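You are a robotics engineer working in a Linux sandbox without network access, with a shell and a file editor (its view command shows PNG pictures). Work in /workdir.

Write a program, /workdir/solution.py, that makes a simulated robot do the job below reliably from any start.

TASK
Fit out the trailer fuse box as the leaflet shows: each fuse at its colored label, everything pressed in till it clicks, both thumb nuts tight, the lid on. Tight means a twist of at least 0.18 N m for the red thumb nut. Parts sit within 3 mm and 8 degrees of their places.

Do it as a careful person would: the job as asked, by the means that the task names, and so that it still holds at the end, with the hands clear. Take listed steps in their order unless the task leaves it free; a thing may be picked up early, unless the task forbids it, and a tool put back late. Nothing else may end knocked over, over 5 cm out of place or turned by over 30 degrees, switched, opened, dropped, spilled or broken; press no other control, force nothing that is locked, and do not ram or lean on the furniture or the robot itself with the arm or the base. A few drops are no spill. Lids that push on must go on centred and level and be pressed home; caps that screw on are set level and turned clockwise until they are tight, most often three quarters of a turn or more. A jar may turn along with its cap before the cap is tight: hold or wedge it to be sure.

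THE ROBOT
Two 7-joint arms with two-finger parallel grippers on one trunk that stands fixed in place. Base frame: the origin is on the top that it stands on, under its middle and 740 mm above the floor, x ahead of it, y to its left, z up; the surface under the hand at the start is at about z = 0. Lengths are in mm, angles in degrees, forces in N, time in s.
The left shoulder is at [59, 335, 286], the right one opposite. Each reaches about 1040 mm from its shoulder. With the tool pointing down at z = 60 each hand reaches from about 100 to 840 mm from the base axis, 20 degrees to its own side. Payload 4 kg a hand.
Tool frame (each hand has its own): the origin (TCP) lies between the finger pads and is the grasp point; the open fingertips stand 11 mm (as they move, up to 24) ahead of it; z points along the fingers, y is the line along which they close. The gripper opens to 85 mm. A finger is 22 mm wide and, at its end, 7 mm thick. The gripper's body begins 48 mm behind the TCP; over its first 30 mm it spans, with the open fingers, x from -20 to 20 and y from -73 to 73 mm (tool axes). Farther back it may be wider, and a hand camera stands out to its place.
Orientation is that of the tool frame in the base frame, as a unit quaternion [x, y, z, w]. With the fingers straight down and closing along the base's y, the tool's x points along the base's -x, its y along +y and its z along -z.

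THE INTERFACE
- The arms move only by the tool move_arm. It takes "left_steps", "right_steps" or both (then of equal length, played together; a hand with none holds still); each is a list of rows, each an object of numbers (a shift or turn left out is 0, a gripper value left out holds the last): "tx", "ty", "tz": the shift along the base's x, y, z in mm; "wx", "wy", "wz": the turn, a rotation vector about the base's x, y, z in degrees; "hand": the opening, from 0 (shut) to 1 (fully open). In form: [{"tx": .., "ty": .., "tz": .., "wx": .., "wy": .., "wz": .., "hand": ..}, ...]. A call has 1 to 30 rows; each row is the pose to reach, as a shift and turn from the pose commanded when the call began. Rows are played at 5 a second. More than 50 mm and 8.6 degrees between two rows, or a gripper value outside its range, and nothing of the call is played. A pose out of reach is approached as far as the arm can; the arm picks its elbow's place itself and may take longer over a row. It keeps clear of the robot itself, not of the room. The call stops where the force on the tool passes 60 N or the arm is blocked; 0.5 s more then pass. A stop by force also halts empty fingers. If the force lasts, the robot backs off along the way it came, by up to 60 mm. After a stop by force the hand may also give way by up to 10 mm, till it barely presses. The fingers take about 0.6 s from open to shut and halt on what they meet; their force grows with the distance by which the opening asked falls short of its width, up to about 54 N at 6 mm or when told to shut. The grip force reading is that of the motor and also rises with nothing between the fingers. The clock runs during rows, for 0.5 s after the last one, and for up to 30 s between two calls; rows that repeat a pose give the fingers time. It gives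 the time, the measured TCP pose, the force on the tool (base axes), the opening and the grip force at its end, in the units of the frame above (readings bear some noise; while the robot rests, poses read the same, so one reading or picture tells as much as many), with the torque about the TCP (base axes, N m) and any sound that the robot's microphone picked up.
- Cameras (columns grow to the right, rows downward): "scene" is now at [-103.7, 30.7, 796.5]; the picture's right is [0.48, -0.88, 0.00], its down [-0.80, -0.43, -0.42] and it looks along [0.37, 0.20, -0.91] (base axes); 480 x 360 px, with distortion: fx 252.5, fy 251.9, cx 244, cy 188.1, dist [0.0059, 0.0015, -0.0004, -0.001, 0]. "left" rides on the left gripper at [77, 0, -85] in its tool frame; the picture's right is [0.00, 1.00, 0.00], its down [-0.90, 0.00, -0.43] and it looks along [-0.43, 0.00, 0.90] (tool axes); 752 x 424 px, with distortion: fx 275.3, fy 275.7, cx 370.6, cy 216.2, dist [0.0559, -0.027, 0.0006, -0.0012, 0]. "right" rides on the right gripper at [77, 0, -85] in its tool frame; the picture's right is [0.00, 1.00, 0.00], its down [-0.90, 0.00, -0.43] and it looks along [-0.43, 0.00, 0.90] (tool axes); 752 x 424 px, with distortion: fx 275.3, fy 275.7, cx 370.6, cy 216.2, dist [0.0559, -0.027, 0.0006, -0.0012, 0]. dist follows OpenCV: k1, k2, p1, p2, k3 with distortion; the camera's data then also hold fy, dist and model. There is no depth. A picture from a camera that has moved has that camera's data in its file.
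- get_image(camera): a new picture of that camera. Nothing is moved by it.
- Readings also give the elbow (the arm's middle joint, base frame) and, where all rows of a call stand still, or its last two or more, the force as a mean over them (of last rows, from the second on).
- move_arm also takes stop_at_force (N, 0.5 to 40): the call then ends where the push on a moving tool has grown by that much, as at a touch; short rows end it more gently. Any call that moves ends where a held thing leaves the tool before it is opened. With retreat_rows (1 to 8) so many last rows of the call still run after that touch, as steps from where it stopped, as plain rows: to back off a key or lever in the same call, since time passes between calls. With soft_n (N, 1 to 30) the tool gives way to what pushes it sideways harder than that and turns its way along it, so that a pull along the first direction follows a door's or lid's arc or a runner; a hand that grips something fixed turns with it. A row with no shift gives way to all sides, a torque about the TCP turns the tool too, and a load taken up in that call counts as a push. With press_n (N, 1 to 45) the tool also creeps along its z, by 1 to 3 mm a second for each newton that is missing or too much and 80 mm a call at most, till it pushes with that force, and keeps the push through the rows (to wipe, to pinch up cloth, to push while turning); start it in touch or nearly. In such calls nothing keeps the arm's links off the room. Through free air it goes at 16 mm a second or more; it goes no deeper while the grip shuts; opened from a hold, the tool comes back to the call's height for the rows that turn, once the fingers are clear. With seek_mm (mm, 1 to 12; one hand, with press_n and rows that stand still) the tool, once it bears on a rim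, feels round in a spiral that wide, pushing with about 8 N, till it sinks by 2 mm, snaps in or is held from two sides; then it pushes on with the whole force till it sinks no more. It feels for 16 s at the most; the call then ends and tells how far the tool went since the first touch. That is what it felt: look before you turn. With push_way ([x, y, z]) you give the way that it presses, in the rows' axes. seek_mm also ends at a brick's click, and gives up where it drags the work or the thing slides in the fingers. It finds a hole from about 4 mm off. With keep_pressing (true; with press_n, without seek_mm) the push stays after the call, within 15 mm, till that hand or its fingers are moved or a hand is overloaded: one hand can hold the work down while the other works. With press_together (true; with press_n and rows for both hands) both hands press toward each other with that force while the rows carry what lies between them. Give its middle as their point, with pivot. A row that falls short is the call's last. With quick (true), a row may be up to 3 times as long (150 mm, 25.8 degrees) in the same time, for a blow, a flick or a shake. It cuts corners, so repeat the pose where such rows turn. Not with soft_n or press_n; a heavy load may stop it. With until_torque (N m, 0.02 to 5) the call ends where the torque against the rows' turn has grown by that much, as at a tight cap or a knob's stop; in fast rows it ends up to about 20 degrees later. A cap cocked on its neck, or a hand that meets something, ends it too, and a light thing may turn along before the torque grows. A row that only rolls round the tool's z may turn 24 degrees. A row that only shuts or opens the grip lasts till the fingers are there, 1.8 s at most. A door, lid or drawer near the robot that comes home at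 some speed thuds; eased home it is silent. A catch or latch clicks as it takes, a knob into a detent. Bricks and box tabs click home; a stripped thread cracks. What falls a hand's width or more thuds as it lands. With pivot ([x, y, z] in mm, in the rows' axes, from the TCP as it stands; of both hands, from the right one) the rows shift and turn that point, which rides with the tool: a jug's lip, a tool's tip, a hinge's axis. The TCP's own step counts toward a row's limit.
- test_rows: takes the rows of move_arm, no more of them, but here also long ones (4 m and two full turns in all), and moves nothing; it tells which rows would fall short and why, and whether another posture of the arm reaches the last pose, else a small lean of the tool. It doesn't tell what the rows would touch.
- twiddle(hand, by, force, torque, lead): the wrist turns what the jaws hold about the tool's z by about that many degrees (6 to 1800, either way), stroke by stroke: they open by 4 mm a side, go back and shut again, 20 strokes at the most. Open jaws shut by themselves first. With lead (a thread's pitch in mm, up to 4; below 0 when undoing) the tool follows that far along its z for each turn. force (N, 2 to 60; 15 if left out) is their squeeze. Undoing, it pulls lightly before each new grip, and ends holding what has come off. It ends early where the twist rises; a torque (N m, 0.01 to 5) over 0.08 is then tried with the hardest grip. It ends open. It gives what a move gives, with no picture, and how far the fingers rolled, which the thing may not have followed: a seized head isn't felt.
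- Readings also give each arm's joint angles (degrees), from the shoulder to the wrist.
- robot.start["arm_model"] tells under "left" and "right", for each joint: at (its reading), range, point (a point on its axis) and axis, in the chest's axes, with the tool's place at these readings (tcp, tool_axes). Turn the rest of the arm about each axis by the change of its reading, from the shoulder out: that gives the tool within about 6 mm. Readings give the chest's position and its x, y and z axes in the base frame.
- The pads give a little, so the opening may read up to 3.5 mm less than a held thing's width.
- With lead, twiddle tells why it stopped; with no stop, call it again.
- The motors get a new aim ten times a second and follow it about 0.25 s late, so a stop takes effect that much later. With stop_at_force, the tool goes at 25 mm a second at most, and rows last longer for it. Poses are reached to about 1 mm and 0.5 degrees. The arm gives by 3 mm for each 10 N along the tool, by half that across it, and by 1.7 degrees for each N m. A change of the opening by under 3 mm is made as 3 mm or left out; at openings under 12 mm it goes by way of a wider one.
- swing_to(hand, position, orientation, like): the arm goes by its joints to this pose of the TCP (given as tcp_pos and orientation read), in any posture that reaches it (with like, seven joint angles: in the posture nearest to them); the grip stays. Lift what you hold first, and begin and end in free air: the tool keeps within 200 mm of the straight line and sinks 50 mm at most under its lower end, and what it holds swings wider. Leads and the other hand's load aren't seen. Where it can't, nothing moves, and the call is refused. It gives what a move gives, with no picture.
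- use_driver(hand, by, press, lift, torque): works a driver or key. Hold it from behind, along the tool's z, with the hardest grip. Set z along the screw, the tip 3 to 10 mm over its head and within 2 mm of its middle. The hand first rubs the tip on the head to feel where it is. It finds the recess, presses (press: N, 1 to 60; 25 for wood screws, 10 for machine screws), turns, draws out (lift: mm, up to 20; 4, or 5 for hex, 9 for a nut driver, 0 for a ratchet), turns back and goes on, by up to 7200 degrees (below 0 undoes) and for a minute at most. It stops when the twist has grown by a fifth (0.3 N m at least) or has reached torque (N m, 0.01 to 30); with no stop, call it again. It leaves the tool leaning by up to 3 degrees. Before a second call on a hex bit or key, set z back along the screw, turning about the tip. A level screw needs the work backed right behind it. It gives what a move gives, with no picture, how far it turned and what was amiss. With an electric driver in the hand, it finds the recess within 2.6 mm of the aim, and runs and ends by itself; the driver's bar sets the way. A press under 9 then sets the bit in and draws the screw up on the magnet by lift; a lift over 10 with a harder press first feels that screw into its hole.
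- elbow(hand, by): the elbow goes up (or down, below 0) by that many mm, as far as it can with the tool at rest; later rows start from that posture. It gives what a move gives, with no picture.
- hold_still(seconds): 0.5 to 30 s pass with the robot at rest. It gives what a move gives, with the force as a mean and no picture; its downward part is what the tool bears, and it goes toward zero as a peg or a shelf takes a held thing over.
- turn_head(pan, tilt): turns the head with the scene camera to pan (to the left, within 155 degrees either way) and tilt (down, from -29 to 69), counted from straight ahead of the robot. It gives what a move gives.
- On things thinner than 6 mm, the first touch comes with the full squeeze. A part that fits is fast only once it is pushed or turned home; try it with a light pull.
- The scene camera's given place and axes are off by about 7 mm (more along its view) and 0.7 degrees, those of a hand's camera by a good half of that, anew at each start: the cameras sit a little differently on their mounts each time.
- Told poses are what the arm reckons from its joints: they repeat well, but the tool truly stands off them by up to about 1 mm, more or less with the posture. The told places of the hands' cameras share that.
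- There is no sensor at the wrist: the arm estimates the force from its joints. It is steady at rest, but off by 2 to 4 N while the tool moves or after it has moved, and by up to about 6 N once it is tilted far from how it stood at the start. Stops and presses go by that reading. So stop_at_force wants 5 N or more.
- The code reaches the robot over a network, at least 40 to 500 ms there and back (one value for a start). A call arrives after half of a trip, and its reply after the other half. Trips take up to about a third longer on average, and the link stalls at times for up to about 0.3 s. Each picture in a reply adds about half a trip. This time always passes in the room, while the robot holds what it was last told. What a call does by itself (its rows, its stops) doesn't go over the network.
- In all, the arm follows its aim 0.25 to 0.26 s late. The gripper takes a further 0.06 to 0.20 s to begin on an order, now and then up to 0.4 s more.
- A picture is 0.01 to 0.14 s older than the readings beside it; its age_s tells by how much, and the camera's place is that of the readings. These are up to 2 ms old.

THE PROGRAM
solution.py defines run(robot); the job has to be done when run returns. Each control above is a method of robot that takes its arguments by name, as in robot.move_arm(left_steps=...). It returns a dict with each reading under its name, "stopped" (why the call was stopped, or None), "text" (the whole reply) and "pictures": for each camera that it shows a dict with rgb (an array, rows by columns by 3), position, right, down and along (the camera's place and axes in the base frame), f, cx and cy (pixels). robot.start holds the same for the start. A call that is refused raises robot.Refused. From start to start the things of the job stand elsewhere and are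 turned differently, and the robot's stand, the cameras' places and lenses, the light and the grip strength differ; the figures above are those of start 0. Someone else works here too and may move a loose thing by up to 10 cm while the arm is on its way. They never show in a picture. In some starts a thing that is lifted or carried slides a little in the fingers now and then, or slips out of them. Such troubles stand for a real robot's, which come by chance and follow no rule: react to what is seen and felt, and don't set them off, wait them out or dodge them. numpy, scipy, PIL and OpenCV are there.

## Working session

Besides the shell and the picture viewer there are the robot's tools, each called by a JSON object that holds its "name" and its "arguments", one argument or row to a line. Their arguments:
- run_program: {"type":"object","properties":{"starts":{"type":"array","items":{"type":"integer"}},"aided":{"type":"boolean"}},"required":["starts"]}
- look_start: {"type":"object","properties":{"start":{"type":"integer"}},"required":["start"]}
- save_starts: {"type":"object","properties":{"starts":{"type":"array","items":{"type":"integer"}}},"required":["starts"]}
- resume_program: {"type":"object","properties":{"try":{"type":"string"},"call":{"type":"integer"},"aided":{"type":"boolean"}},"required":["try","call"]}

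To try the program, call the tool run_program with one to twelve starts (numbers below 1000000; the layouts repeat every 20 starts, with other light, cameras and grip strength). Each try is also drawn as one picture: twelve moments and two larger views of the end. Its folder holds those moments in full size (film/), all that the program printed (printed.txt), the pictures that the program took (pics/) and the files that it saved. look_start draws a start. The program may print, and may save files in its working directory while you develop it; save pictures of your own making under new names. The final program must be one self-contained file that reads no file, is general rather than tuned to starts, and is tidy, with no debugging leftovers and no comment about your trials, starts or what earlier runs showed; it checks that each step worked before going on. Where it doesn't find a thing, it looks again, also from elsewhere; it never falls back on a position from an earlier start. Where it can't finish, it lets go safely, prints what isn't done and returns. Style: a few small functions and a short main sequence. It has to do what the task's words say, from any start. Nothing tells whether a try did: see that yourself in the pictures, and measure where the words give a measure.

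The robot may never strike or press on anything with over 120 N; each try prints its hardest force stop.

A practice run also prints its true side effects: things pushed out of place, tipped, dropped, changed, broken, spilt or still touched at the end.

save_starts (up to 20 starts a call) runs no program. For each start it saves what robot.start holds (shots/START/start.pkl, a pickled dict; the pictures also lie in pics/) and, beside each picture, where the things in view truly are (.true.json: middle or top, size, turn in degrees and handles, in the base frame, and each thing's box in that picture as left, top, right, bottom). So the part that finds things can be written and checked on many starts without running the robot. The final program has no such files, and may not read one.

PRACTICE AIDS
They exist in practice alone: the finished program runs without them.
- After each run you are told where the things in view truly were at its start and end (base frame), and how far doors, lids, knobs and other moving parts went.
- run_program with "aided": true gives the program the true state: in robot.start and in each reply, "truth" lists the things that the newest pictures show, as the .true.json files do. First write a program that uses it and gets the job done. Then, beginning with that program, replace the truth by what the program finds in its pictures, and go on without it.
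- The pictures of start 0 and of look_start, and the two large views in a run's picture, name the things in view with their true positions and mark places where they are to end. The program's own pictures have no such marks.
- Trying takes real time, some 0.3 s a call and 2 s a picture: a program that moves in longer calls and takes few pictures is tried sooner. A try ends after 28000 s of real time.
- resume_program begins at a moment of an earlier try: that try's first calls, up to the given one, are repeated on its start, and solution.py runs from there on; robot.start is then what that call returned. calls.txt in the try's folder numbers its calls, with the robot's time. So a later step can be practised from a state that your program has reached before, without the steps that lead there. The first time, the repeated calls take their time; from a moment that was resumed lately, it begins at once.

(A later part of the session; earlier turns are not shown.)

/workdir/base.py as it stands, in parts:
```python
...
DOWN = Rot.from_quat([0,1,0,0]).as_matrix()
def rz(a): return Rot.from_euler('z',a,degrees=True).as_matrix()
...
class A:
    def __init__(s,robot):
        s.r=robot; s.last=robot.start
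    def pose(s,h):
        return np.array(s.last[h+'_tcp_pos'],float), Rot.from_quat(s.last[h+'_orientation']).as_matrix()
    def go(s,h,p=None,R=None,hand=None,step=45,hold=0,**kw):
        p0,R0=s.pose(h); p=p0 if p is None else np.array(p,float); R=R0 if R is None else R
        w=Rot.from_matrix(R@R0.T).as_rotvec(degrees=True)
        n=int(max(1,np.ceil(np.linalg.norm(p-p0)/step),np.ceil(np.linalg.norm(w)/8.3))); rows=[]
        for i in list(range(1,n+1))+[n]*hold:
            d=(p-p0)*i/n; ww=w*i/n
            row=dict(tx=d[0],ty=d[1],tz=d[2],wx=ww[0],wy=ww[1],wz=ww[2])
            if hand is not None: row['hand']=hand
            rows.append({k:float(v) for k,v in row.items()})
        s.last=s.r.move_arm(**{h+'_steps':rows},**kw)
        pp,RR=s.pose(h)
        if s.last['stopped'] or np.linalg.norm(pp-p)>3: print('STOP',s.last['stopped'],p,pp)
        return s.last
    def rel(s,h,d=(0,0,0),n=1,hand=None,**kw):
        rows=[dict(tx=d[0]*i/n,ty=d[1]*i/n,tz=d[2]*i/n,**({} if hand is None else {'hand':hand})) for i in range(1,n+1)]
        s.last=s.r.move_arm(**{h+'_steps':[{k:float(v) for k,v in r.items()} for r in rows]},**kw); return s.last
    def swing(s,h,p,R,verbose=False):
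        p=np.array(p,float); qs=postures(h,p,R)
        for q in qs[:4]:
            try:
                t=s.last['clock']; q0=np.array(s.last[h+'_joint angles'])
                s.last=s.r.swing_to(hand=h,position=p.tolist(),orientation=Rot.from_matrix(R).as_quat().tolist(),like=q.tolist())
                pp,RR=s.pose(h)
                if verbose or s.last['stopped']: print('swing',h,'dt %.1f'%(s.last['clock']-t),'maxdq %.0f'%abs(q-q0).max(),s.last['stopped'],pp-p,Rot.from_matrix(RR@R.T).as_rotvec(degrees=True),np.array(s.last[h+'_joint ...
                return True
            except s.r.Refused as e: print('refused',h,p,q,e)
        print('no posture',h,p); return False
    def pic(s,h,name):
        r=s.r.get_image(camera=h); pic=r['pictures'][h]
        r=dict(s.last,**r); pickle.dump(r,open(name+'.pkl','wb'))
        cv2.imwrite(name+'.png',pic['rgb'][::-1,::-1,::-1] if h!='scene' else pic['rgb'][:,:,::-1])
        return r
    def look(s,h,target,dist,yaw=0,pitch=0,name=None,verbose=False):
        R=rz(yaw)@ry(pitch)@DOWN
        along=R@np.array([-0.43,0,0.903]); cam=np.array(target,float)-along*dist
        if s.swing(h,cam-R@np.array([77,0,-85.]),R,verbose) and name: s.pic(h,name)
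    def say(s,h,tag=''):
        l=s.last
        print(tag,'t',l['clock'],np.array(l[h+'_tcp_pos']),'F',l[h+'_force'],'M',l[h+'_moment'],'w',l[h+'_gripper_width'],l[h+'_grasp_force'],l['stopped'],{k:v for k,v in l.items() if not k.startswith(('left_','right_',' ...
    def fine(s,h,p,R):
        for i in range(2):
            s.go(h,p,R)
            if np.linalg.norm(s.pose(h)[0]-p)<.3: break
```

View /workdir/tmp/a.png

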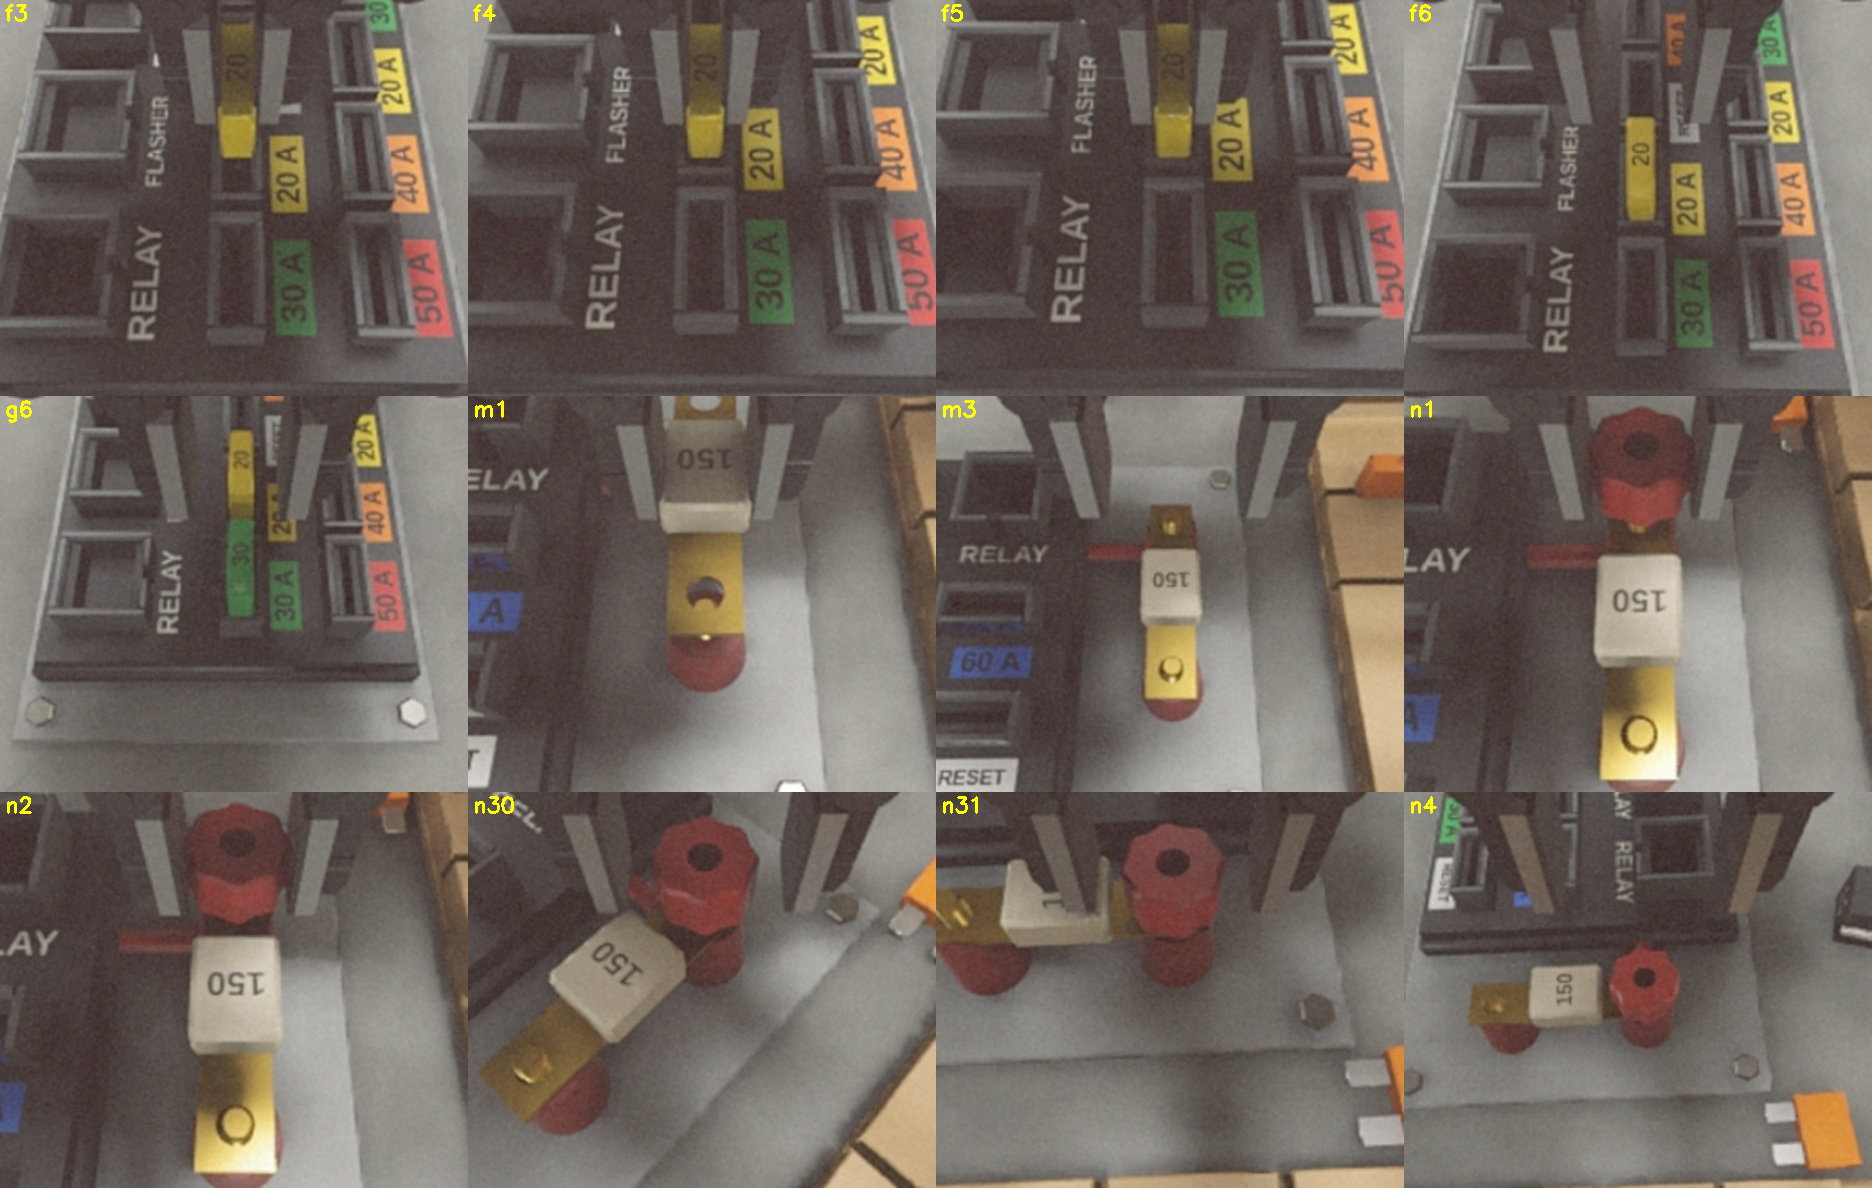

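```bash
cd /workdir
python3 - <<'E'
import re
s=open('/workdir/base.py').read()
s=s[:s.index('    def say')]+'''    def say(s,h,tag=''):
        l=s.last
        print(tag,'t',l['clock'],np.array(l[h+'_tcp_pos']),'F',l[h+'_force'],'M',l[h+'_moment'],'w',l[h+'_gripper_width'],l[h+'_grasp_force'],[x[:150] for x in l['text'].split('\\n') if not x.startswith(('left_','right_','chest','head','clock','left joints','right joints'))])
    def truth(s,h,near):
        r=s.pic(h,'t%d'%(s.last['clock']))
        for t in r['truth']:
            if np.linalg.norm(np.array(t['centre'][:2])-near)<25: print('   truth',t['name'],t['centre'],t['yaw'],t['tilt'],t['foot_top_z'])
'''+s[s.index('    def fine'):]
open('/workdir/base.py','w').write(s)
E
cat > explore.py <<'E'
def run(robot):
    import sys; sys.stdout=open('log.txt','w',buffering=1)
    a=A(robot); h='right'
    R=a.pose(h)[1]
    a.fine(h,[280.7,120.5,66.8],R)
    for i in range(3):
        a.last=robot.twiddle(hand=h,by=1800,torque=.3,lead=1.25); a.say(h,'tw')
        if a.last['stopped'] or 'tight' in a.last['text'] or 'twist' in a.last['text']: break
    a.rel(h,(0,0,70),3); a.truth(h,[280,120])
    R=rz(-90)@DOWN
    a.swing(h,[243.8,310.4,120],R)
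    a.go(h,hand=0,hold=1); a.fine(h,[243.8,310.4,90],R)
    a.rel(h,(0,0,-10),5,stop_at_force=6); a.say(h,'touch')
    for f in(10,20,30,40,45):
        a.rel(h,(0,0,0),4,press_n=f,push_way=[-.1,-.35,-1]); a.say(h,'press%d'%f)
    a.rel(h,(0,0,50),2); a.truth(h,[244,310])
    a.go(h,[305,-162,126],R,hand=.3); a.fine(h,[304.8,-161.6,62],R); a.go(h,hand=0,hold=1); a.rel(h,(0,0,60),3); a.say(h,'breaker')
    a.go(h,[243.8,270.4,126]); a.fine(h,[243.8,270.4,96],R); a.say(h,'over'); a.pic(h,'b0')
    a.rel(h,(0,0,0),4,press_n=30,seek_mm=4); a.say(h,'seek')
    a.pic(h,'b1'); a.go(h,hand=.25,hold=1); a.say(h,'open'); a.rel(h,(0,0,70),3); a.truth(h,[244,270])
    a.go(h,[260,-24,126],R,hand=.3); a.fine(h,[259.8,-23.6,56],R); a.go(h,hand=0,hold=1); a.rel(h,(0,0,60),3); a.say(h,'red')
    a.go(h,[202.8,350.4,126]); a.fine(h,[202.8+2.5,350.4-2.5,90],R); a.say(h,'over')
    a.rel(h,(0,0,0),4,press_n=30,seek_mm=4); a.say(h,'seek')
    a.pic(h,'c1'); a.go(h,hand=.25,hold=1); a.say(h,'open'); a.rel(h,(0,0,70),3); a.truth(h,[203,350])
E
cat base.py explore.py > solution.py
```

```text
(no output)
```

{"name": "resume_program", "arguments": {
  "try": "007_start0",
  "call": 71,
  "aided": true
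}}

```text
start 0: the program ran to its end; ended at 363 s after 44 calls; force stops 0; side effects: none; picture: runs/008_start0/film.png
truly, at the start (base frame, mm): main fuse middle [207.0, -10.0, 29.0], turned 0.0 degrees; green blade fuse middle [260.0, -116.0, 27.0], turned -90.0 degrees; yellow blade fuse middle [305.0, -70.0, 27.0], turned -90.0 degrees; circuit breaker middle [305.0, -162.0, 32.0], turned -90.0 degrees; orange blade fuse middle [347.0, 69.0, 5.0], turned 92.0 degrees; blue blade fuse middle [410.0, -9.0, 5.0], turned 178.0 degrees; red blade fuse middle [260.0, -24.0, 27.0], turned -90.0 degrees; orange blade fuse middle [305.0, 22.0, 27.0], turned -90.0 degrees; yellow blade fuse middle [260.0, -70.0, 27.0], turned -90.0 degrees; green blade fuse middle [305.0, -116.0, 27.0], turned -90.0 degrees; circuit breaker middle [260.0, -162.0, 32.0], turned -90.0 degrees; plug-in relay middle [385.0, -240.0, 14.0], turned -127.0 degrees; turn signal flasher middle [423.0, -130.0, 14.0], turned -4.0 degrees; plug-in relay middle [417.0, -69.0, 14.0], turned -15.0 degrees; plug-in relay middle [398.0, 166.0, 14.0], turned -31.0 degrees; red thumb nut middle [207.0, -100.0, 32.0], turned -90.0 degrees
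truly, at the end (base frame, mm): main fuse middle [249.0, 121.0, 37.0], turned 90.0 degrees; green blade fuse middle [260.0, -116.0, 27.0], turned -90.0 degrees; yellow blade fuse middle [244.0, 311.0, 39.0], turned -90.0 degrees; circuit breaker middle [244.0, 270.0, 45.0], turned -90.0 degrees; orange blade fuse middle [347.0, 69.0, 5.0], turned 92.0 degrees; blue blade fuse middle [410.0, -9.0, 5.0], turned 178.0 degrees; red blade fuse middle [203.0, 349.0, 43.0], turned -90.0 degrees; orange blade fuse middle [305.0, 22.0, 27.0], turned -90.0 degrees; yellow blade fuse middle [260.0, -70.0, 27.0], turned -90.0 degrees; green blade fuse middle [244.0, 351.0, 43.0], turned -90.0 degrees; circuit breaker middle [260.0, -162.0, 32.0], turned -90.0 degrees; plug-in relay middle [385.0, -240.0, 14.0], turned -127.0 degrees; turn signal flasher middle [423.0, -130.0, 14.0], turned -4.0 degrees; plug-in relay middle [417.0, -69.0, 14.0], turned -15.0 degrees; plug-in relay middle [398.0, 166.0, 14.0], turned -31.0 degrees; red thumb nut middle [281.0, 120.0, 42.0], turned -86.0 degrees
```

```bash
cd /workdir; R=$(ls -d runs/* | tail -1); echo $R; cat $R/log.txt | cut -c1-500
```

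```text
runs/008_start0
tw t 289.1 [281.4 120.   66.7] F [0.1, 0.2, -0.4] M [-0.11, -0.21, -0.14] w 39.4 0.2 ['fingers rolled: 500.0', 'strokes: 5', 'stopped: the twist at the wrist rose to the torque asked for']
   truth red thumb nut [281.0, 120.0, 42.0] -86.0 0 [32.0, 51.0]
touch t 301.9 [243.8 310.2  83.6] F [0.1, -0.2, 1.6] M [-0.16, -0.17, 0.0] w 0.0 40.2 ["stopped in row 5 (right hand): the force on the tool changed by as much as was asked; the commanded pose now lies on the row's line, as far along as t"]
press10 t 303.4 [243.5 310.2  83.5] F [0.7, 1.9, 8.3] M [-0.12, -0.12, -0.02] w 0.0 43.4 []
press20 t 305.0 [243.4 309.4  83.3] F [0.4, 0.7, 19.5] M [-0.15, -0.13, -0.04] w 0.0 43.5 []
press30 t 306.6 [243.5 308.2  81.9] F [0.1, -0.5, 29.3] M [-0.14, -0.17, 0.01] w 0.0 44.2 []
press40 t 308.2 [243.2 308.5  79.4] F [-0.8, 2.9, 38.7] M [-0.44, -0.38, -0.02] w 0.0 43.8 ['heard: snap']
press45 t 310.3 [242.5 307.7  80. ] F [-0.5, 0.5, 1.5] M [-0.32, -0.25, 0.0] w 0.0 40.2 ['stops so far: 1', 'stopped in row 4 (right hand): the arm was blocked; the commanded pose is now the measured one']
   truth yellow blade fuse [244.0, 311.0, 39.0] -90.0 1 [23.0, 56.0]
breaker t 320.2 [ 304.3 -161.6  122.4] F [0.9, -0.4, -1.9] M [-0.11, 0.12, 0.07] w 9.4 53.7 ['stops so far: 1']
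over t 325.2 [243.2 269.9  93.8] F [0.3, -0.1, 1.8] M [-0.1, 0.01, 0.16] w 9.0 53.2 ['stops so far: 1']
seek t 329.4 [244.  270.7  74.8] F [-0.5, -0.4, 2.8] M [0.03, -0.1, 0.15] w 9.0 53.4 ['the right tool went since the first touch: [0.4, -0.3, -0.8]', 'heard: snap', 'stops so far: 1', 'stopped in row 4 (right hand): it sank and bears again, or is held from two sides; the commanded pose is now the measured one']
open t 331.2 [244.  270.6  74.8] F [-0.5, -0.5, 1.6] M [-0.04, -0.1, 0.14] w 21.4 0.0 ['stops so far: 1']
   truth circuit breaker [244.0, 270.0, 45.0] -90.0 0 [23.0, 66.0]
red t 342.0 [260.4 -24.  117. ] F [-0.8, 1.0, 0.5] M [-0.23, -0.15, 0.08] w 9.0 54.0 ['stops so far: 1']
over t 347.1 [205.9 348.   90.6] F [-0.9, -0.4, -1.4] M [-0.01, -0.36, -0.06] w 9.0 53.5 ['stops so far: 1']
seek t 359.2 [203.7 351.   72.3] F [0.3, 0.2, 0.7] M [0.05, 0.13, 0.22] w 9.0 53.3 ['the right tool went since the first touch: [-0.5, 2.6, -1.8]', 'stops so far: 1', 'stopped in row 4 (right hand): it sank and bears again, or is held from two sides; the commanded pose is now the measured one']
open t 361.3 [203.7 351.   72.3] F [0.9, -0.7, 1.2] M [0.07, 0.13, 0.26] w 21.4 0.2 ['stops so far: 1']
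   truth red blade fuse [203.0, 349.0, 43.0] -90.0 2 [26.0, 60.0]
```

```bash
cd /workdir
python3 - <<'E'
s=open('/workdir/base.py').read()
s=s.replace("s.r=robot; s.last=robot.start","s.r=robot; s.last=robot.start; s.cmd={h:s.pose(h) for h in('left','right')}")
s=s.replace("p0,R0=s.pose(h); p=p0","p0,R0=s.cmd[h]; p=p0")
s=s.replace("        if s.last['stopped'] or np.linalg.norm(pp-p)>3: print('STOP',s.last['stopped'],p,pp)","        s.cmd[h]=(pp,RR) if s.last['stopped'] else (p,R)\n        if s.last['stopped']: print('STOP',s.last['stopped'],p,pp)")
s=s.replace("                if verbose or","                s.cmd[h]=(p,R)\n                if verbose or")
s=s.replace("for r in rows]},**kw); return s.last","for r in rows]},**kw)\n        s.cmd[h]=s.pose(h) if kw or s.last['stopped'] else (s.cmd[h][0]+d,s.cmd[h][1]); return s.last")
s=s[:s.index('    def fine')]+'''    def err(s,h,tag=''):
        p,R=s.pose(h); print(tag,'err',(p-s.cmd[h][0]).round(2).tolist(),Rot.from_matrix(R@s.cmd[h][1].T).as_rotvec(degrees=True).round(2).tolist(),'F',s.last[h+'_force'],s.last[h+'_moment'],s.last.get('heard'))
        LOG.append((tag,h,s.cmd[h],{k:v for k,v in s.last.items() if k not in('pictures','truth')})); pickle.dump(LOG,open('log.pk','wb'))
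LOG=[]
def T(p=(0,0,0),R=np.eye(3)):
    M=np.eye(4); M[:3,:3]=R; M[:3,3]=p; return M
def frame(p,x,z):
    x=np.array(x,float);z=np.array(z,float); z/=np.linalg.norm(z); x=x-z*(x@z); x/=np.linalg.norm(x); return T(p,np.c_[x,np.cross(z,x),z])
inv=np.linalg.inv
'''
open('/workdir/base.py','w').write(s)
E
cat > explore.py <<'E'
def run(robot):
    import sys; sys.stdout=open('log.txt','w',buffering=1)
    a=A(robot)
    def go(h,M,**k): return a.go(h,M[:3,3],M[:3,:3],**k)
    def sw(h,M): return a.swing(h,M[:3,3],M[:3,:3])
    def cur(h): return T(*a.pose(h))
    a.swing('left',[300,350,300],rz(30)@DOWN)
    def job(name,P,G,width,top,w2,target,roll):
        go('right',T((0,0,90))@G,hand=(width+9)/85); a.pic('right',name+'0'); go('right',G,step=25,hold=2); a.err('right','at')
        a.go('right',hand=0,hold=1); a.say('right','grip'); a.rel('right',(0,0,150),4); a.pic('right',name+'1')
        inh=inv(G)@P
        c=np.sqrt(.5); zg=np.array([0,c,-c]); ax=np.array([0,c,c])
        H=frame([290,0,230],ax*np.sign(inh[0,2]),zg); sw('right',H); PH=H@inh
        tk=PH@T((0,0,top),rz(roll)@DOWN)
        a.go('left',hand=(w2+14)/85)
        sw('left',tk@T((0,0,-60))); a.pic('left',name+'2'); a.pic('right',name+'2r')
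        d=tk[:3,2]*60; print(robot.test_rows(left_steps=[dict(tx=d[0],ty=d[1],tz=d[2])])['text'])
        go('left',tk,step=20,hold=2); a.err('left','in'); a.pic('left',name+'3'); a.pic('right',name+'3r'); a.pic('scene',name+'3s')
        a.go('left',hand=0,hold=1); a.say('left','took'); a.say('right','gave')
        a.go('right',hand=(width+14)/85,hold=1); go('right',H@T((0,0,-70))); a.say('left','alone'); a.pic('left',name+'4')
        a.swing('right',[330,-250,250],DOWN)
        I=T(target)@inv(inv(tk)@PH); sw('left',T((0,0,80))@I); go('left',T((0,0,22))@I,hold=2); a.err('left','over'); a.pic('left',name+'5')
        a.rel('left',(0,0,-26),9,stop_at_force=6); a.say('left','touch'); print('body bottom',(cur('left')@inv(tk)@PH)[:3,3])
        for i in range(5):
            a.go('left',a.cmd['left'][0]+[0,0,-2.5],hold=2); a.err('left','press')
            if abs(a.last['left_force'][2])>42: break
        print('body bottom',(cur('left')@inv(tk)@PH)[:3,3])
        a.go('left',a.pose('left')[0]); a.go('left',hand=(w2+10)/85,hold=1); a.rel('left',(0,0,80),2); a.truth('left',np.array(target[:2]))
        a.swing('left',[300,350,300],rz(30)@DOWN)
    P=frame([424.5,-67.3,13.5],[0,1,0],[-1,0,0]); job('r',P,T([415.5,-68.8,29],DOWN),31,27-13+22.3,28,[296.85,270.45-26,35],0)
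    P=frame([414.5,-130,13.5],[0,-1,0],rz(-4)@[1,0,0]); job('f',P,T([418.5,-128.8,29],rz(-4)@DOWN),31,31-14+22.3,26,[296.85,270.45+26,35],0)
    # fuse: grip lengthwise, set down in the clear
    G=T([412,-8,23.2],rz(-2)@DOWN); go('right',T((0,0,90))@G,hand=42/85); go('right',G,step=25,hold=2); a.go('right',hand=0,hold=1); a.say('right','long grip'); a.rel('right',(0,0,70),2); a.pic('right','l0')
    G2=T([480,-250,23.8],rz(-90)@DOWN); go('right',T((0,0,70))@G2); go('right',G2,step=25,hold=2); a.go('right',hand=.5,hold=1); a.rel('right',(0,0,80),2); a.truth('right',np.array([480,-250]))
    P=T((0,0,-.6))@G2@inv(G)@frame([410.5,-12.3,4],[0,0,1],rz(-2)@[0,1,0]); print(P)
    job('b',P,T(P[:3,3]+P[:3,2]*9+[0,0,19.3],DOWN),29,21-11+23.6,9,[243.8,190.45,35],0)
    # compliance on the table
    for h,p,yaw in(('right',[480,-250],0),('right',[300,-450],0),('right',[130,200],-60),('left',[330,460],60)):
        if h=='left': a.swing('right',[330,-250,250],DOWN)
        if p[1]==200: a.swing('left',[300,550,300],rz(60)@DOWN)
        a.go(h,[*a.cmd[h][0][:2],200],hand=0); a.swing(h,[*p,200],rz(yaw)@DOWN); a.go(h,[*p,30]); a.err(h,'free'); a.go(h,hold=2); a.err(h,'free')
        a.go(h,[p[0]+.6,p[1]-.6,27],hold=1); a.err(h,'free')
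        for z in(20,16,13): a.go(h,[*p,z],hold=2,step=2); a.err(h,'table')
        a.go(h,[*p,200])
    a.swing('left',[330,60,150],rz(90)@DOWN); a.go('left',hand=.45)
    a.look('right',[330,60,200],230,-270,-50,'side0'); a.go('left',hand=.2,hold=1); a.pic('right','side1'); a.go('left',R=DOWN); a.pic('right','side2')
E
cat base.py explore.py > solution.py
```

```text
(no output)
```

{"name": "run_program", "arguments": {
  "starts": [0],
  "aided": true
}}

```text
start 0: the program ran to its end; ended at 403 s after 172 calls; force stops 0; side effects: none; picture: runs/009_start0/film.png
truly, at the start (base frame, mm): main fuse middle [207.0, -10.0, 29.0], turned 0.0 degrees; green blade fuse middle [260.0, -116.0, 27.0], turned -90.0 degrees; yellow blade fuse middle [305.0, -70.0, 27.0], turned -90.0 degrees; circuit breaker middle [305.0, -162.0, 32.0], turned -90.0 degrees; orange blade fuse middle [347.0, 69.0, 5.0], turned 92.0 degrees; blue blade fuse middle [410.0, -9.0, 5.0], turned 178.0 degrees; red blade fuse middle [260.0, -24.0, 27.0], turned -90.0 degrees; orange blade fuse middle [305.0, 22.0, 27.0], turned -90.0 degrees; yellow blade fuse middle [260.0, -70.0, 27.0], turned -90.0 degrees; green blade fuse middle [305.0, -116.0, 27.0], turned -90.0 degrees; circuit breaker middle [260.0, -162.0, 32.0], turned -90.0 degrees; plug-in relay middle [385.0, -240.0, 14.0], turned -127.0 degrees; turn signal flasher middle [423.0, -130.0, 14.0], turned -4.0 degrees; plug-in relay middle [417.0, -69.0, 14.0], turned -15.0 degrees; plug-in relay middle [398.0, 166.0, 14.0], turned -31.0 degrees; red thumb nut middle [207.0, -100.0, 32.0], turned -90.0 degrees
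truly, at the end (base frame, mm): main fuse middle [207.0, -10.0, 29.0], turned 0.0 degrees; green blade fuse middle [260.0, -116.0, 27.0], turned -90.0 degrees; yellow blade fuse middle [305.0, -70.0, 27.0], turned -90.0 degrees; circuit breaker middle [305.0, -162.0, 32.0], turned -90.0 degrees; orange blade fuse middle [347.0, 69.0, 5.0], turned 92.0 degrees; blue blade fuse middle [277.0, 17.0, 27.0], turned 68.0 degrees; red blade fuse middle [260.0, -24.0, 27.0], turned -90.0 degrees; orange blade fuse middle [304.0, 27.0, 27.0], turned -89.0 degrees; yellow blade fuse middle [260.0, -70.0, 27.0], turned -90.0 degrees; green blade fuse middle [305.0, -116.0, 27.0], turned -90.0 degrees; circuit breaker middle [260.0, -162.0, 32.0], turned -90.0 degrees; plug-in relay middle [385.0, -240.0, 14.0], turned -127.0 degrees; turn signal flasher middle [296.0, 296.0, 45.0], turned -90.0 degrees; plug-in relay middle [296.0, 244.0, 47.0], turned -90.0 degrees; plug-in relay middle [398.0, 166.0, 14.0], turned -31.0 degrees; red thumb nut middle [207.0, -100.0, 32.0], turned -90.0 degrees
```

```bash
cd /workdir; R=$(ls -d runs/* | tail -1); echo $R; cat $R/log.txt | cut -c1-260
```

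```text
runs/009_start0
at err [0.0, -0.7, 0.3] [0.11, 0.0, 0.0] F [-1.0, 0.0, 0.5] [0.0, -0.33, 0.12] None
grip t 14.2 [415.6 -69.5  29.6] F [-1.6, -0.4, 2.5] M [0.02, -0.35, 0.11] w 30.4 53.9 []
every row is in reach
in err [-0.2, 0.14, -0.34] [-0.03, 0.0, 0.0] F [1.6, -0.1, 0.5] [-0.17, 0.13, -0.09] None
took t 45.8 [291.4  30.6 238. ] F [1.5, 1.5, 0.5] M [-0.49, 0.06, -0.22] w 28.1 53.9 []
gave t 45.8 [290.2   0.3 229.6] F [-0.3, -1.3, -0.6] M [0.24, 0.12, 0.41] w 30.4 53.6 []
alone t 48.7 [291.3  30.4 237.9] F [1.3, -0.1, 0.5] M [-0.09, 0.03, -0.01] w 28.1 53.4 []
refused left [296.9 244.4 151.3] [-24.8  10.6 -50.9 133.4  12.7  40.6 144.7] it found no way there; nothing moved
refused left [296.9 244.4 151.3] [ 19.9   7.1   0.  133.4   0.   39.5 160.1] it found no way there; nothing moved
refused left [296.9 244.4 151.3] [-39.6  17.2 -72.  133.4  24.   43.7 130.6] it found no way there; nothing moved
refused left [296.9 244.4 151.3] [-44.2  24.4 -83.  133.4  33.2  48.5 118.4] it found no way there; nothing moved
no posture left [296.9 244.4 151.3]
over err [-0.45, 0.05, -0.4] [0.0, -0.11, -0.0] F [1.1, 1.7, -0.5] [-0.39, 0.17, 0.21] None
touch t 59.9 [296.9 244.5  79.4] F [0.5, 0.0, -1.2] M [-0.15, -0.08, 0.1] w 28.1 53.3 ["stopped in row 7 (left hand): the force on the tool changed by as much as was asked; the commanded pose now lies on the row's line, as far along as th"]
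body bottom [297.  244.4  43.1]
press err [0.1, 0.0, 2.5] [0.0, 0.11, -0.0] F [-1.4, 0.2, 5.4] [-0.12, -0.02, 0.11] None
press err [0.2, 0.0, 3.4] [-0.11, 0.11, -0.0] F [-1.0, -0.3, 6.6] [-0.09, 0.02, 0.17] None
press err [0.1, -0.2, 5.1] [-0.11, 0.11, -0.11] F [-2.0, -0.2, 12.6] [-0.06, 0.08, 0.14] None
press err [0.2, -0.2, 6.5] [-0.11, 0.23, -0.11] F [-3.1, 0.1, 19.1] [0.0, 0.06, 0.18] None
press err [0.1, -0.1, 8.7] [-0.23, 0.23, -0.12] F [-3.5, 0.0, 24.0] [-0.01, 0.13, 0.26] None
body bottom [296.9 244.2  39.3]
   truth plug-in relay [296.0, 244.0, 47.0] -90.0 0 [27.0, 67.0]
at err [0.5, 0.6, -0.9] [0.23, -0.12, 0.22] F [-0.7, -0.4, 1.0] [-0.01, -0.08, 0.09] None
grip t 95.4 [ 419.  -128.1   28.2] F [-0.6, -0.4, 1.3] M [0.0, -0.07, 0.1] w 30.4 53.9 []
every row is in reach
in err [0.42, 0.11, -0.37] [-0.03, 0.04, 0.11] F [1.7, 0.8, -0.9] [-0.43, 0.13, -0.23] None
took t 132.2 [291.9  35.8 244.2] F [2.0, 0.4, 0.9] M [-0.72, 0.14, -0.42] w 27.7 54.2 []
gave t 132.2 [290.2   0.4 229.5] F [0.4, -0.2, -3.3] M [0.4, 0.19, 0.51] w 30.4 53.4 []
alone t 135.3 [291.9  36.  243.6] F [1.0, 1.2, 0.0] M [-0.26, 0.0, -0.09] w 27.7 53.7 []
refused left [296.9 296.4 154.3] [-45.1   9.3 -59.5 135.   12.3  40.9 156.6] it found no way there; nothing moved
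refused left [296.9 296.4 154.3] [-57.3  16.3 -78.1 135.   23.2  44.  142.5] it found no way there; nothing moved
over err [0.05, -0.05, 0.1] [-0.0, 0.0, 0.11] F [0.4, 1.4, -0.6] [-0.28, 0.04, -0.02] None
touch t 155.8 [297.2 296.5  76.8] F [1.5, -0.2, 0.2] M [-0.21, 0.2, 0.06] w 27.7 53.7 ["stopped in row 9 (left hand): the force on the tool changed by as much as was asked; the commanded pose now lies on the row's line, as far along as th"]
body bottom [297.2 296.6  37.5]
press err [0.3, 0.0, 2.4] [-0.11, -0.11, -0.0] F [0.9, -0.3, 6.7] [-0.19, 0.18, 0.09] None
press err [0.5, -0.1, 4.8] [-0.11, -0.23, 0.11] F [0.5, 0.3, 18.1] [-0.17, 0.22, 0.08] None
press err [0.5, -0.1, 7.2] [-0.11, -0.11, 0.11] F [-0.3, 0.1, 25.5] [-0.2, 0.28, 0.06] None
press err [0.1, -0.3, 8.3] [-0.23, -0.23, -0.0] F [-1.5, -3.5, 33.9] [-0.09, 0.2, 0.05] snap
press err [0.2, -0.3, 10.8] [-0.34, -0.11, -0.0] F [-3.1, -1.7, 41.3] [-0.13, 0.25, 0.02] None
body bottom [297.5 296.   35.8]
   truth turn signal flasher [296.0, 296.0, 45.0] -90.0 0 [23.0, 66.0]
long grip t 190.8 [412.4  -8.2  24.6] F [0.7, -0.4, 4.3] M [0.11, -0.06, 0.19] w 32.8 53.6 []
   truth blue blade fuse [480.0, -248.0, 5.0] 90.0 90 [0.0, 9.0]
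[[   0.     0.     1.   475.7]
 [   0.    -1.     0.  -248.7]
 [   1.     0.     0.     4. ]
 [   0.     0.     0.     1. ]]
at err [-0.45, -0.25, -0.2] [0.34, 0.23, -0.23] F [1.9, 0.6, 0.7] [-0.06, 0.15, 0.17] None
grip t 207.4 [ 484.3 -248.7   24. ] F [3.1, -0.1, 1.3] M [0.08, 0.29, 0.11] w 28.9 53.6 []
every row is in reach
in err [0.8, 3.46, 2.55] [-0.26, -0.12, 0.14] F [0.1, 9.8, 9.9] [-0.27, 0.08, -0.09] None
took t 241.0 [288.6  34.6 236.4] F [-2.3, 10.3, 9.5] M [-0.15, 0.15, -0.14] w 0.0 43.7 []
gave t 241.0 [292.   -4.8 225.3] F [2.7, -11.0, -9.1] M [-0.26, -0.15, 0.09] w 28.9 54.1 []
STOP stopped in row 1 (left hand): the held thing left the tool; the commanded pose is now the measured one [290.   0. 230.] [290.1   0.3 230.1]
alone t 243.4 [289.6  31.1 233. ] F [2.0, 0.1, -0.3] M [-0.18, 0.25, -0.21] w 0.0 42.4 []
over err [0.3, 0.25, 0.0] [-0.11, 0.0, -0.11] F [-0.3, 1.1, 0.3] [-0.4, -0.05, 0.0] None
touch t 271.2 [243.9 190.3  63.9] F [-1.4, 0.5, 0.4] M [-0.26, -0.18, -0.02] w 0.0 42.4 []
body bottom [243.9 190.2  30.3]
press err [0.3, -0.3, 2.3] [-0.11, 0.0, 0.0] F [-0.8, 0.4, 5.1] [-0.29, -0.04, 0.02] None
press err [0.3, -0.3, 4.8] [0.0, 0.0, 0.0] F [-2.2, 1.4, 12.7] [-0.27, -0.03, 0.02] None
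press err [0.3, -0.3, 7.3] [0.0, 0.0, 0.0] F [-2.9, 2.1, 21.9] [-0.25, 0.03, 0.01] None
press err [0.3, -0.3, 9.8] [0.0, 0.0, 0.0] F [-3.4, 2.7, 27.7] [-0.24, 0.04, 0.02] None
press err [0.3, -0.3, 12.3] [-0.0, -0.11, 0.0] F [-4.1, 3.3, 36.9] [-0.23, 0.09, 0.03] None
body bottom [244.3 189.9  30.1]
free err [-0.5, -0.2, 0.1] [0.0, 0.23, -0.11] F [1.0, -1.2, 1.5] [0.05, -0.11, 0.25] None
free err [0.3, 0.4, 0.1] [0.0, 0.11, -0.11] F [0.4, -1.1, 1.1] [-0.02, -0.18, 0.21] None
free err [0.1, 0.0, -0.1] [0.0, 0.11, -0.11] F [0.6, -1.2, 1.4] [-0.07, -0.11, 0.23] None
table err [0.8, -0.2, 3.9] [0.0, -0.11, -0.11] F [-0.8, -1.9, 10.7] [0.08, -0.18, 0.13] None
table err [0.8, -0.1, 7.9] [0.0, -0.11, -0.11] F [-3.0, -2.4, 19.5] [0.08, -0.11, 0.12] None
table err [0.8, -0.1, 10.9] [-0.11, -0.11, -0.11] F [-4.7, -2.8, 26.2] [0.05, -0.03, 0.11] None
free err [0.1, 0.0, -0.5] [0.0, 0.11, 0.23] F [0.6, 1.7, 2.8] [-0.28, -0.04, 0.24] None
free err [0.1, -0.1, -0.1] [-0.11, 0.11, 0.23] F [0.8, 1.5, 3.0] [-0.28, -0.03, 0.25] None
free err [0.1, -0.4, 0.3] [-0.11, 0.11, 0.23] F [0.1, 1.7, 2.3] [-0.32, -0.05, 0.25] None
table err [0.0, 0.0, 0.1] [-0.11, 0.11, 0.23] F [0.6, 0.2, 2.5] [-0.16, -0.04, 0.07] None
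table err [-0.1, 0.6, 0.0] [-0.11, 0.11, 0.23] F [0.3, 1.4, 3.0] [-0.32, -0.09, 0.09] None
table err [0.1, 0.8, 0.2] [-0.11, 0.11, 0.23] F [0.5, 2.1, 3.1] [-0.47, -0.09, 0.02] None
refused right [130. 200. 200.] [82.5 35.4  0.  76.9  0.  67.7 37.5] it found no way there; nothing moved
refused right [130. 200. 200.] [ 73.5  36.2 -15.8  76.9   9.9  68.3  29.9] it found no way there; nothing moved
refused right [130. 200. 200.] [91.4 36.2 15.8 76.9 -9.9 68.3 45.1] it found no way there; nothing moved
refused right [130. 200. 200.] [ 65.5  38.2 -30.6  76.9  19.6  70.1  22.6] it found no way there; nothing moved
no posture right [130. 200. 200.]
free err [73.5, -280.2, 73.0] [-0.23, 0.0, 0.23] F [-0.3, -0.7, -0.6] [0.01, -0.26, 0.07] None
free err [73.7, -280.3, 73.1] [0.0, 0.11, 0.23] F [-0.4, -0.8, -0.6] [0.02, -0.28, 0.06] None
free err [73.8, -280.6, 73.4] [-0.11, 0.11, 0.23] F [0.2, 0.3, -0.3] [-0.14, -0.16, 0.16] None
table err [73.9, -280.5, 73.3] [-0.11, 0.11, 0.23] F [0.6, 0.1, 0.1] [-0.1, -0.07, 0.1] None
table err [73.0, -280.8, 73.2] [-0.11, 0.11, 0.23] F [1.2, -0.1, 0.6] [-0.11, -0.05, 0.1] None
table err [73.3, -280.5, 73.7] [-0.11, 0.11, 0.23] F [1.9, -1.0, 1.0] [0.01, 0.03, 0.09] None
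free err [-0.4, 0.1, -0.5] [-0.02, 0.26, 0.0] F [1.5, 0.3, 0.0] [-0.12, 0.24, 0.08] None
free err [-0.3, 0.2, 0.0] [0.1, 0.06, 0.0] F [1.8, 0.3, 0.1] [-0.11, 0.28, 0.1] None
free err [-0.6, -0.5, -0.3] [0.1, 0.06, 0.0] F [1.9, 0.6, 0.9] [-0.18, 0.28, 0.14] None
table err [0.2, -0.2, 4.0] [0.1, 0.06, 0.0] F [0.0, 0.3, 11.4] [-0.33, 0.11, 0.1] None
table err [0.2, -0.2, 8.0] [0.1, 0.06, 0.0] F [-1.6, -0.2, 21.9] [-0.37, 0.14, 0.1] None
table err [0.2, -0.2, 10.9] [0.0, 0.0, 0.0] F [-2.7, -0.7, 29.9] [-0.39, 0.18, 0.1] None
refused right [330.  -48.1 262.1] [  9.4   9.7   0.  130.1 -67.   55.2 -50.9] it found no way there; nothing moved
refused right [330.  -48.1 262.1] [-27.   12.5 -42.5 130.1 -62.2  46.2 -56.4] it found no way there; nothing moved
refused right [330.  -48.1 262.1] [ 45.8  12.5  42.5 130.1 -70.5  64.4 -46.8] it found no way there; nothing moved
refused right [330.  -48.1 262.1] [-43.4  18.5 -65.1 130.1 -55.2  37.7 -64.1] it found no way there; nothing moved
no posture right [330.  -48.1 262.1]
```

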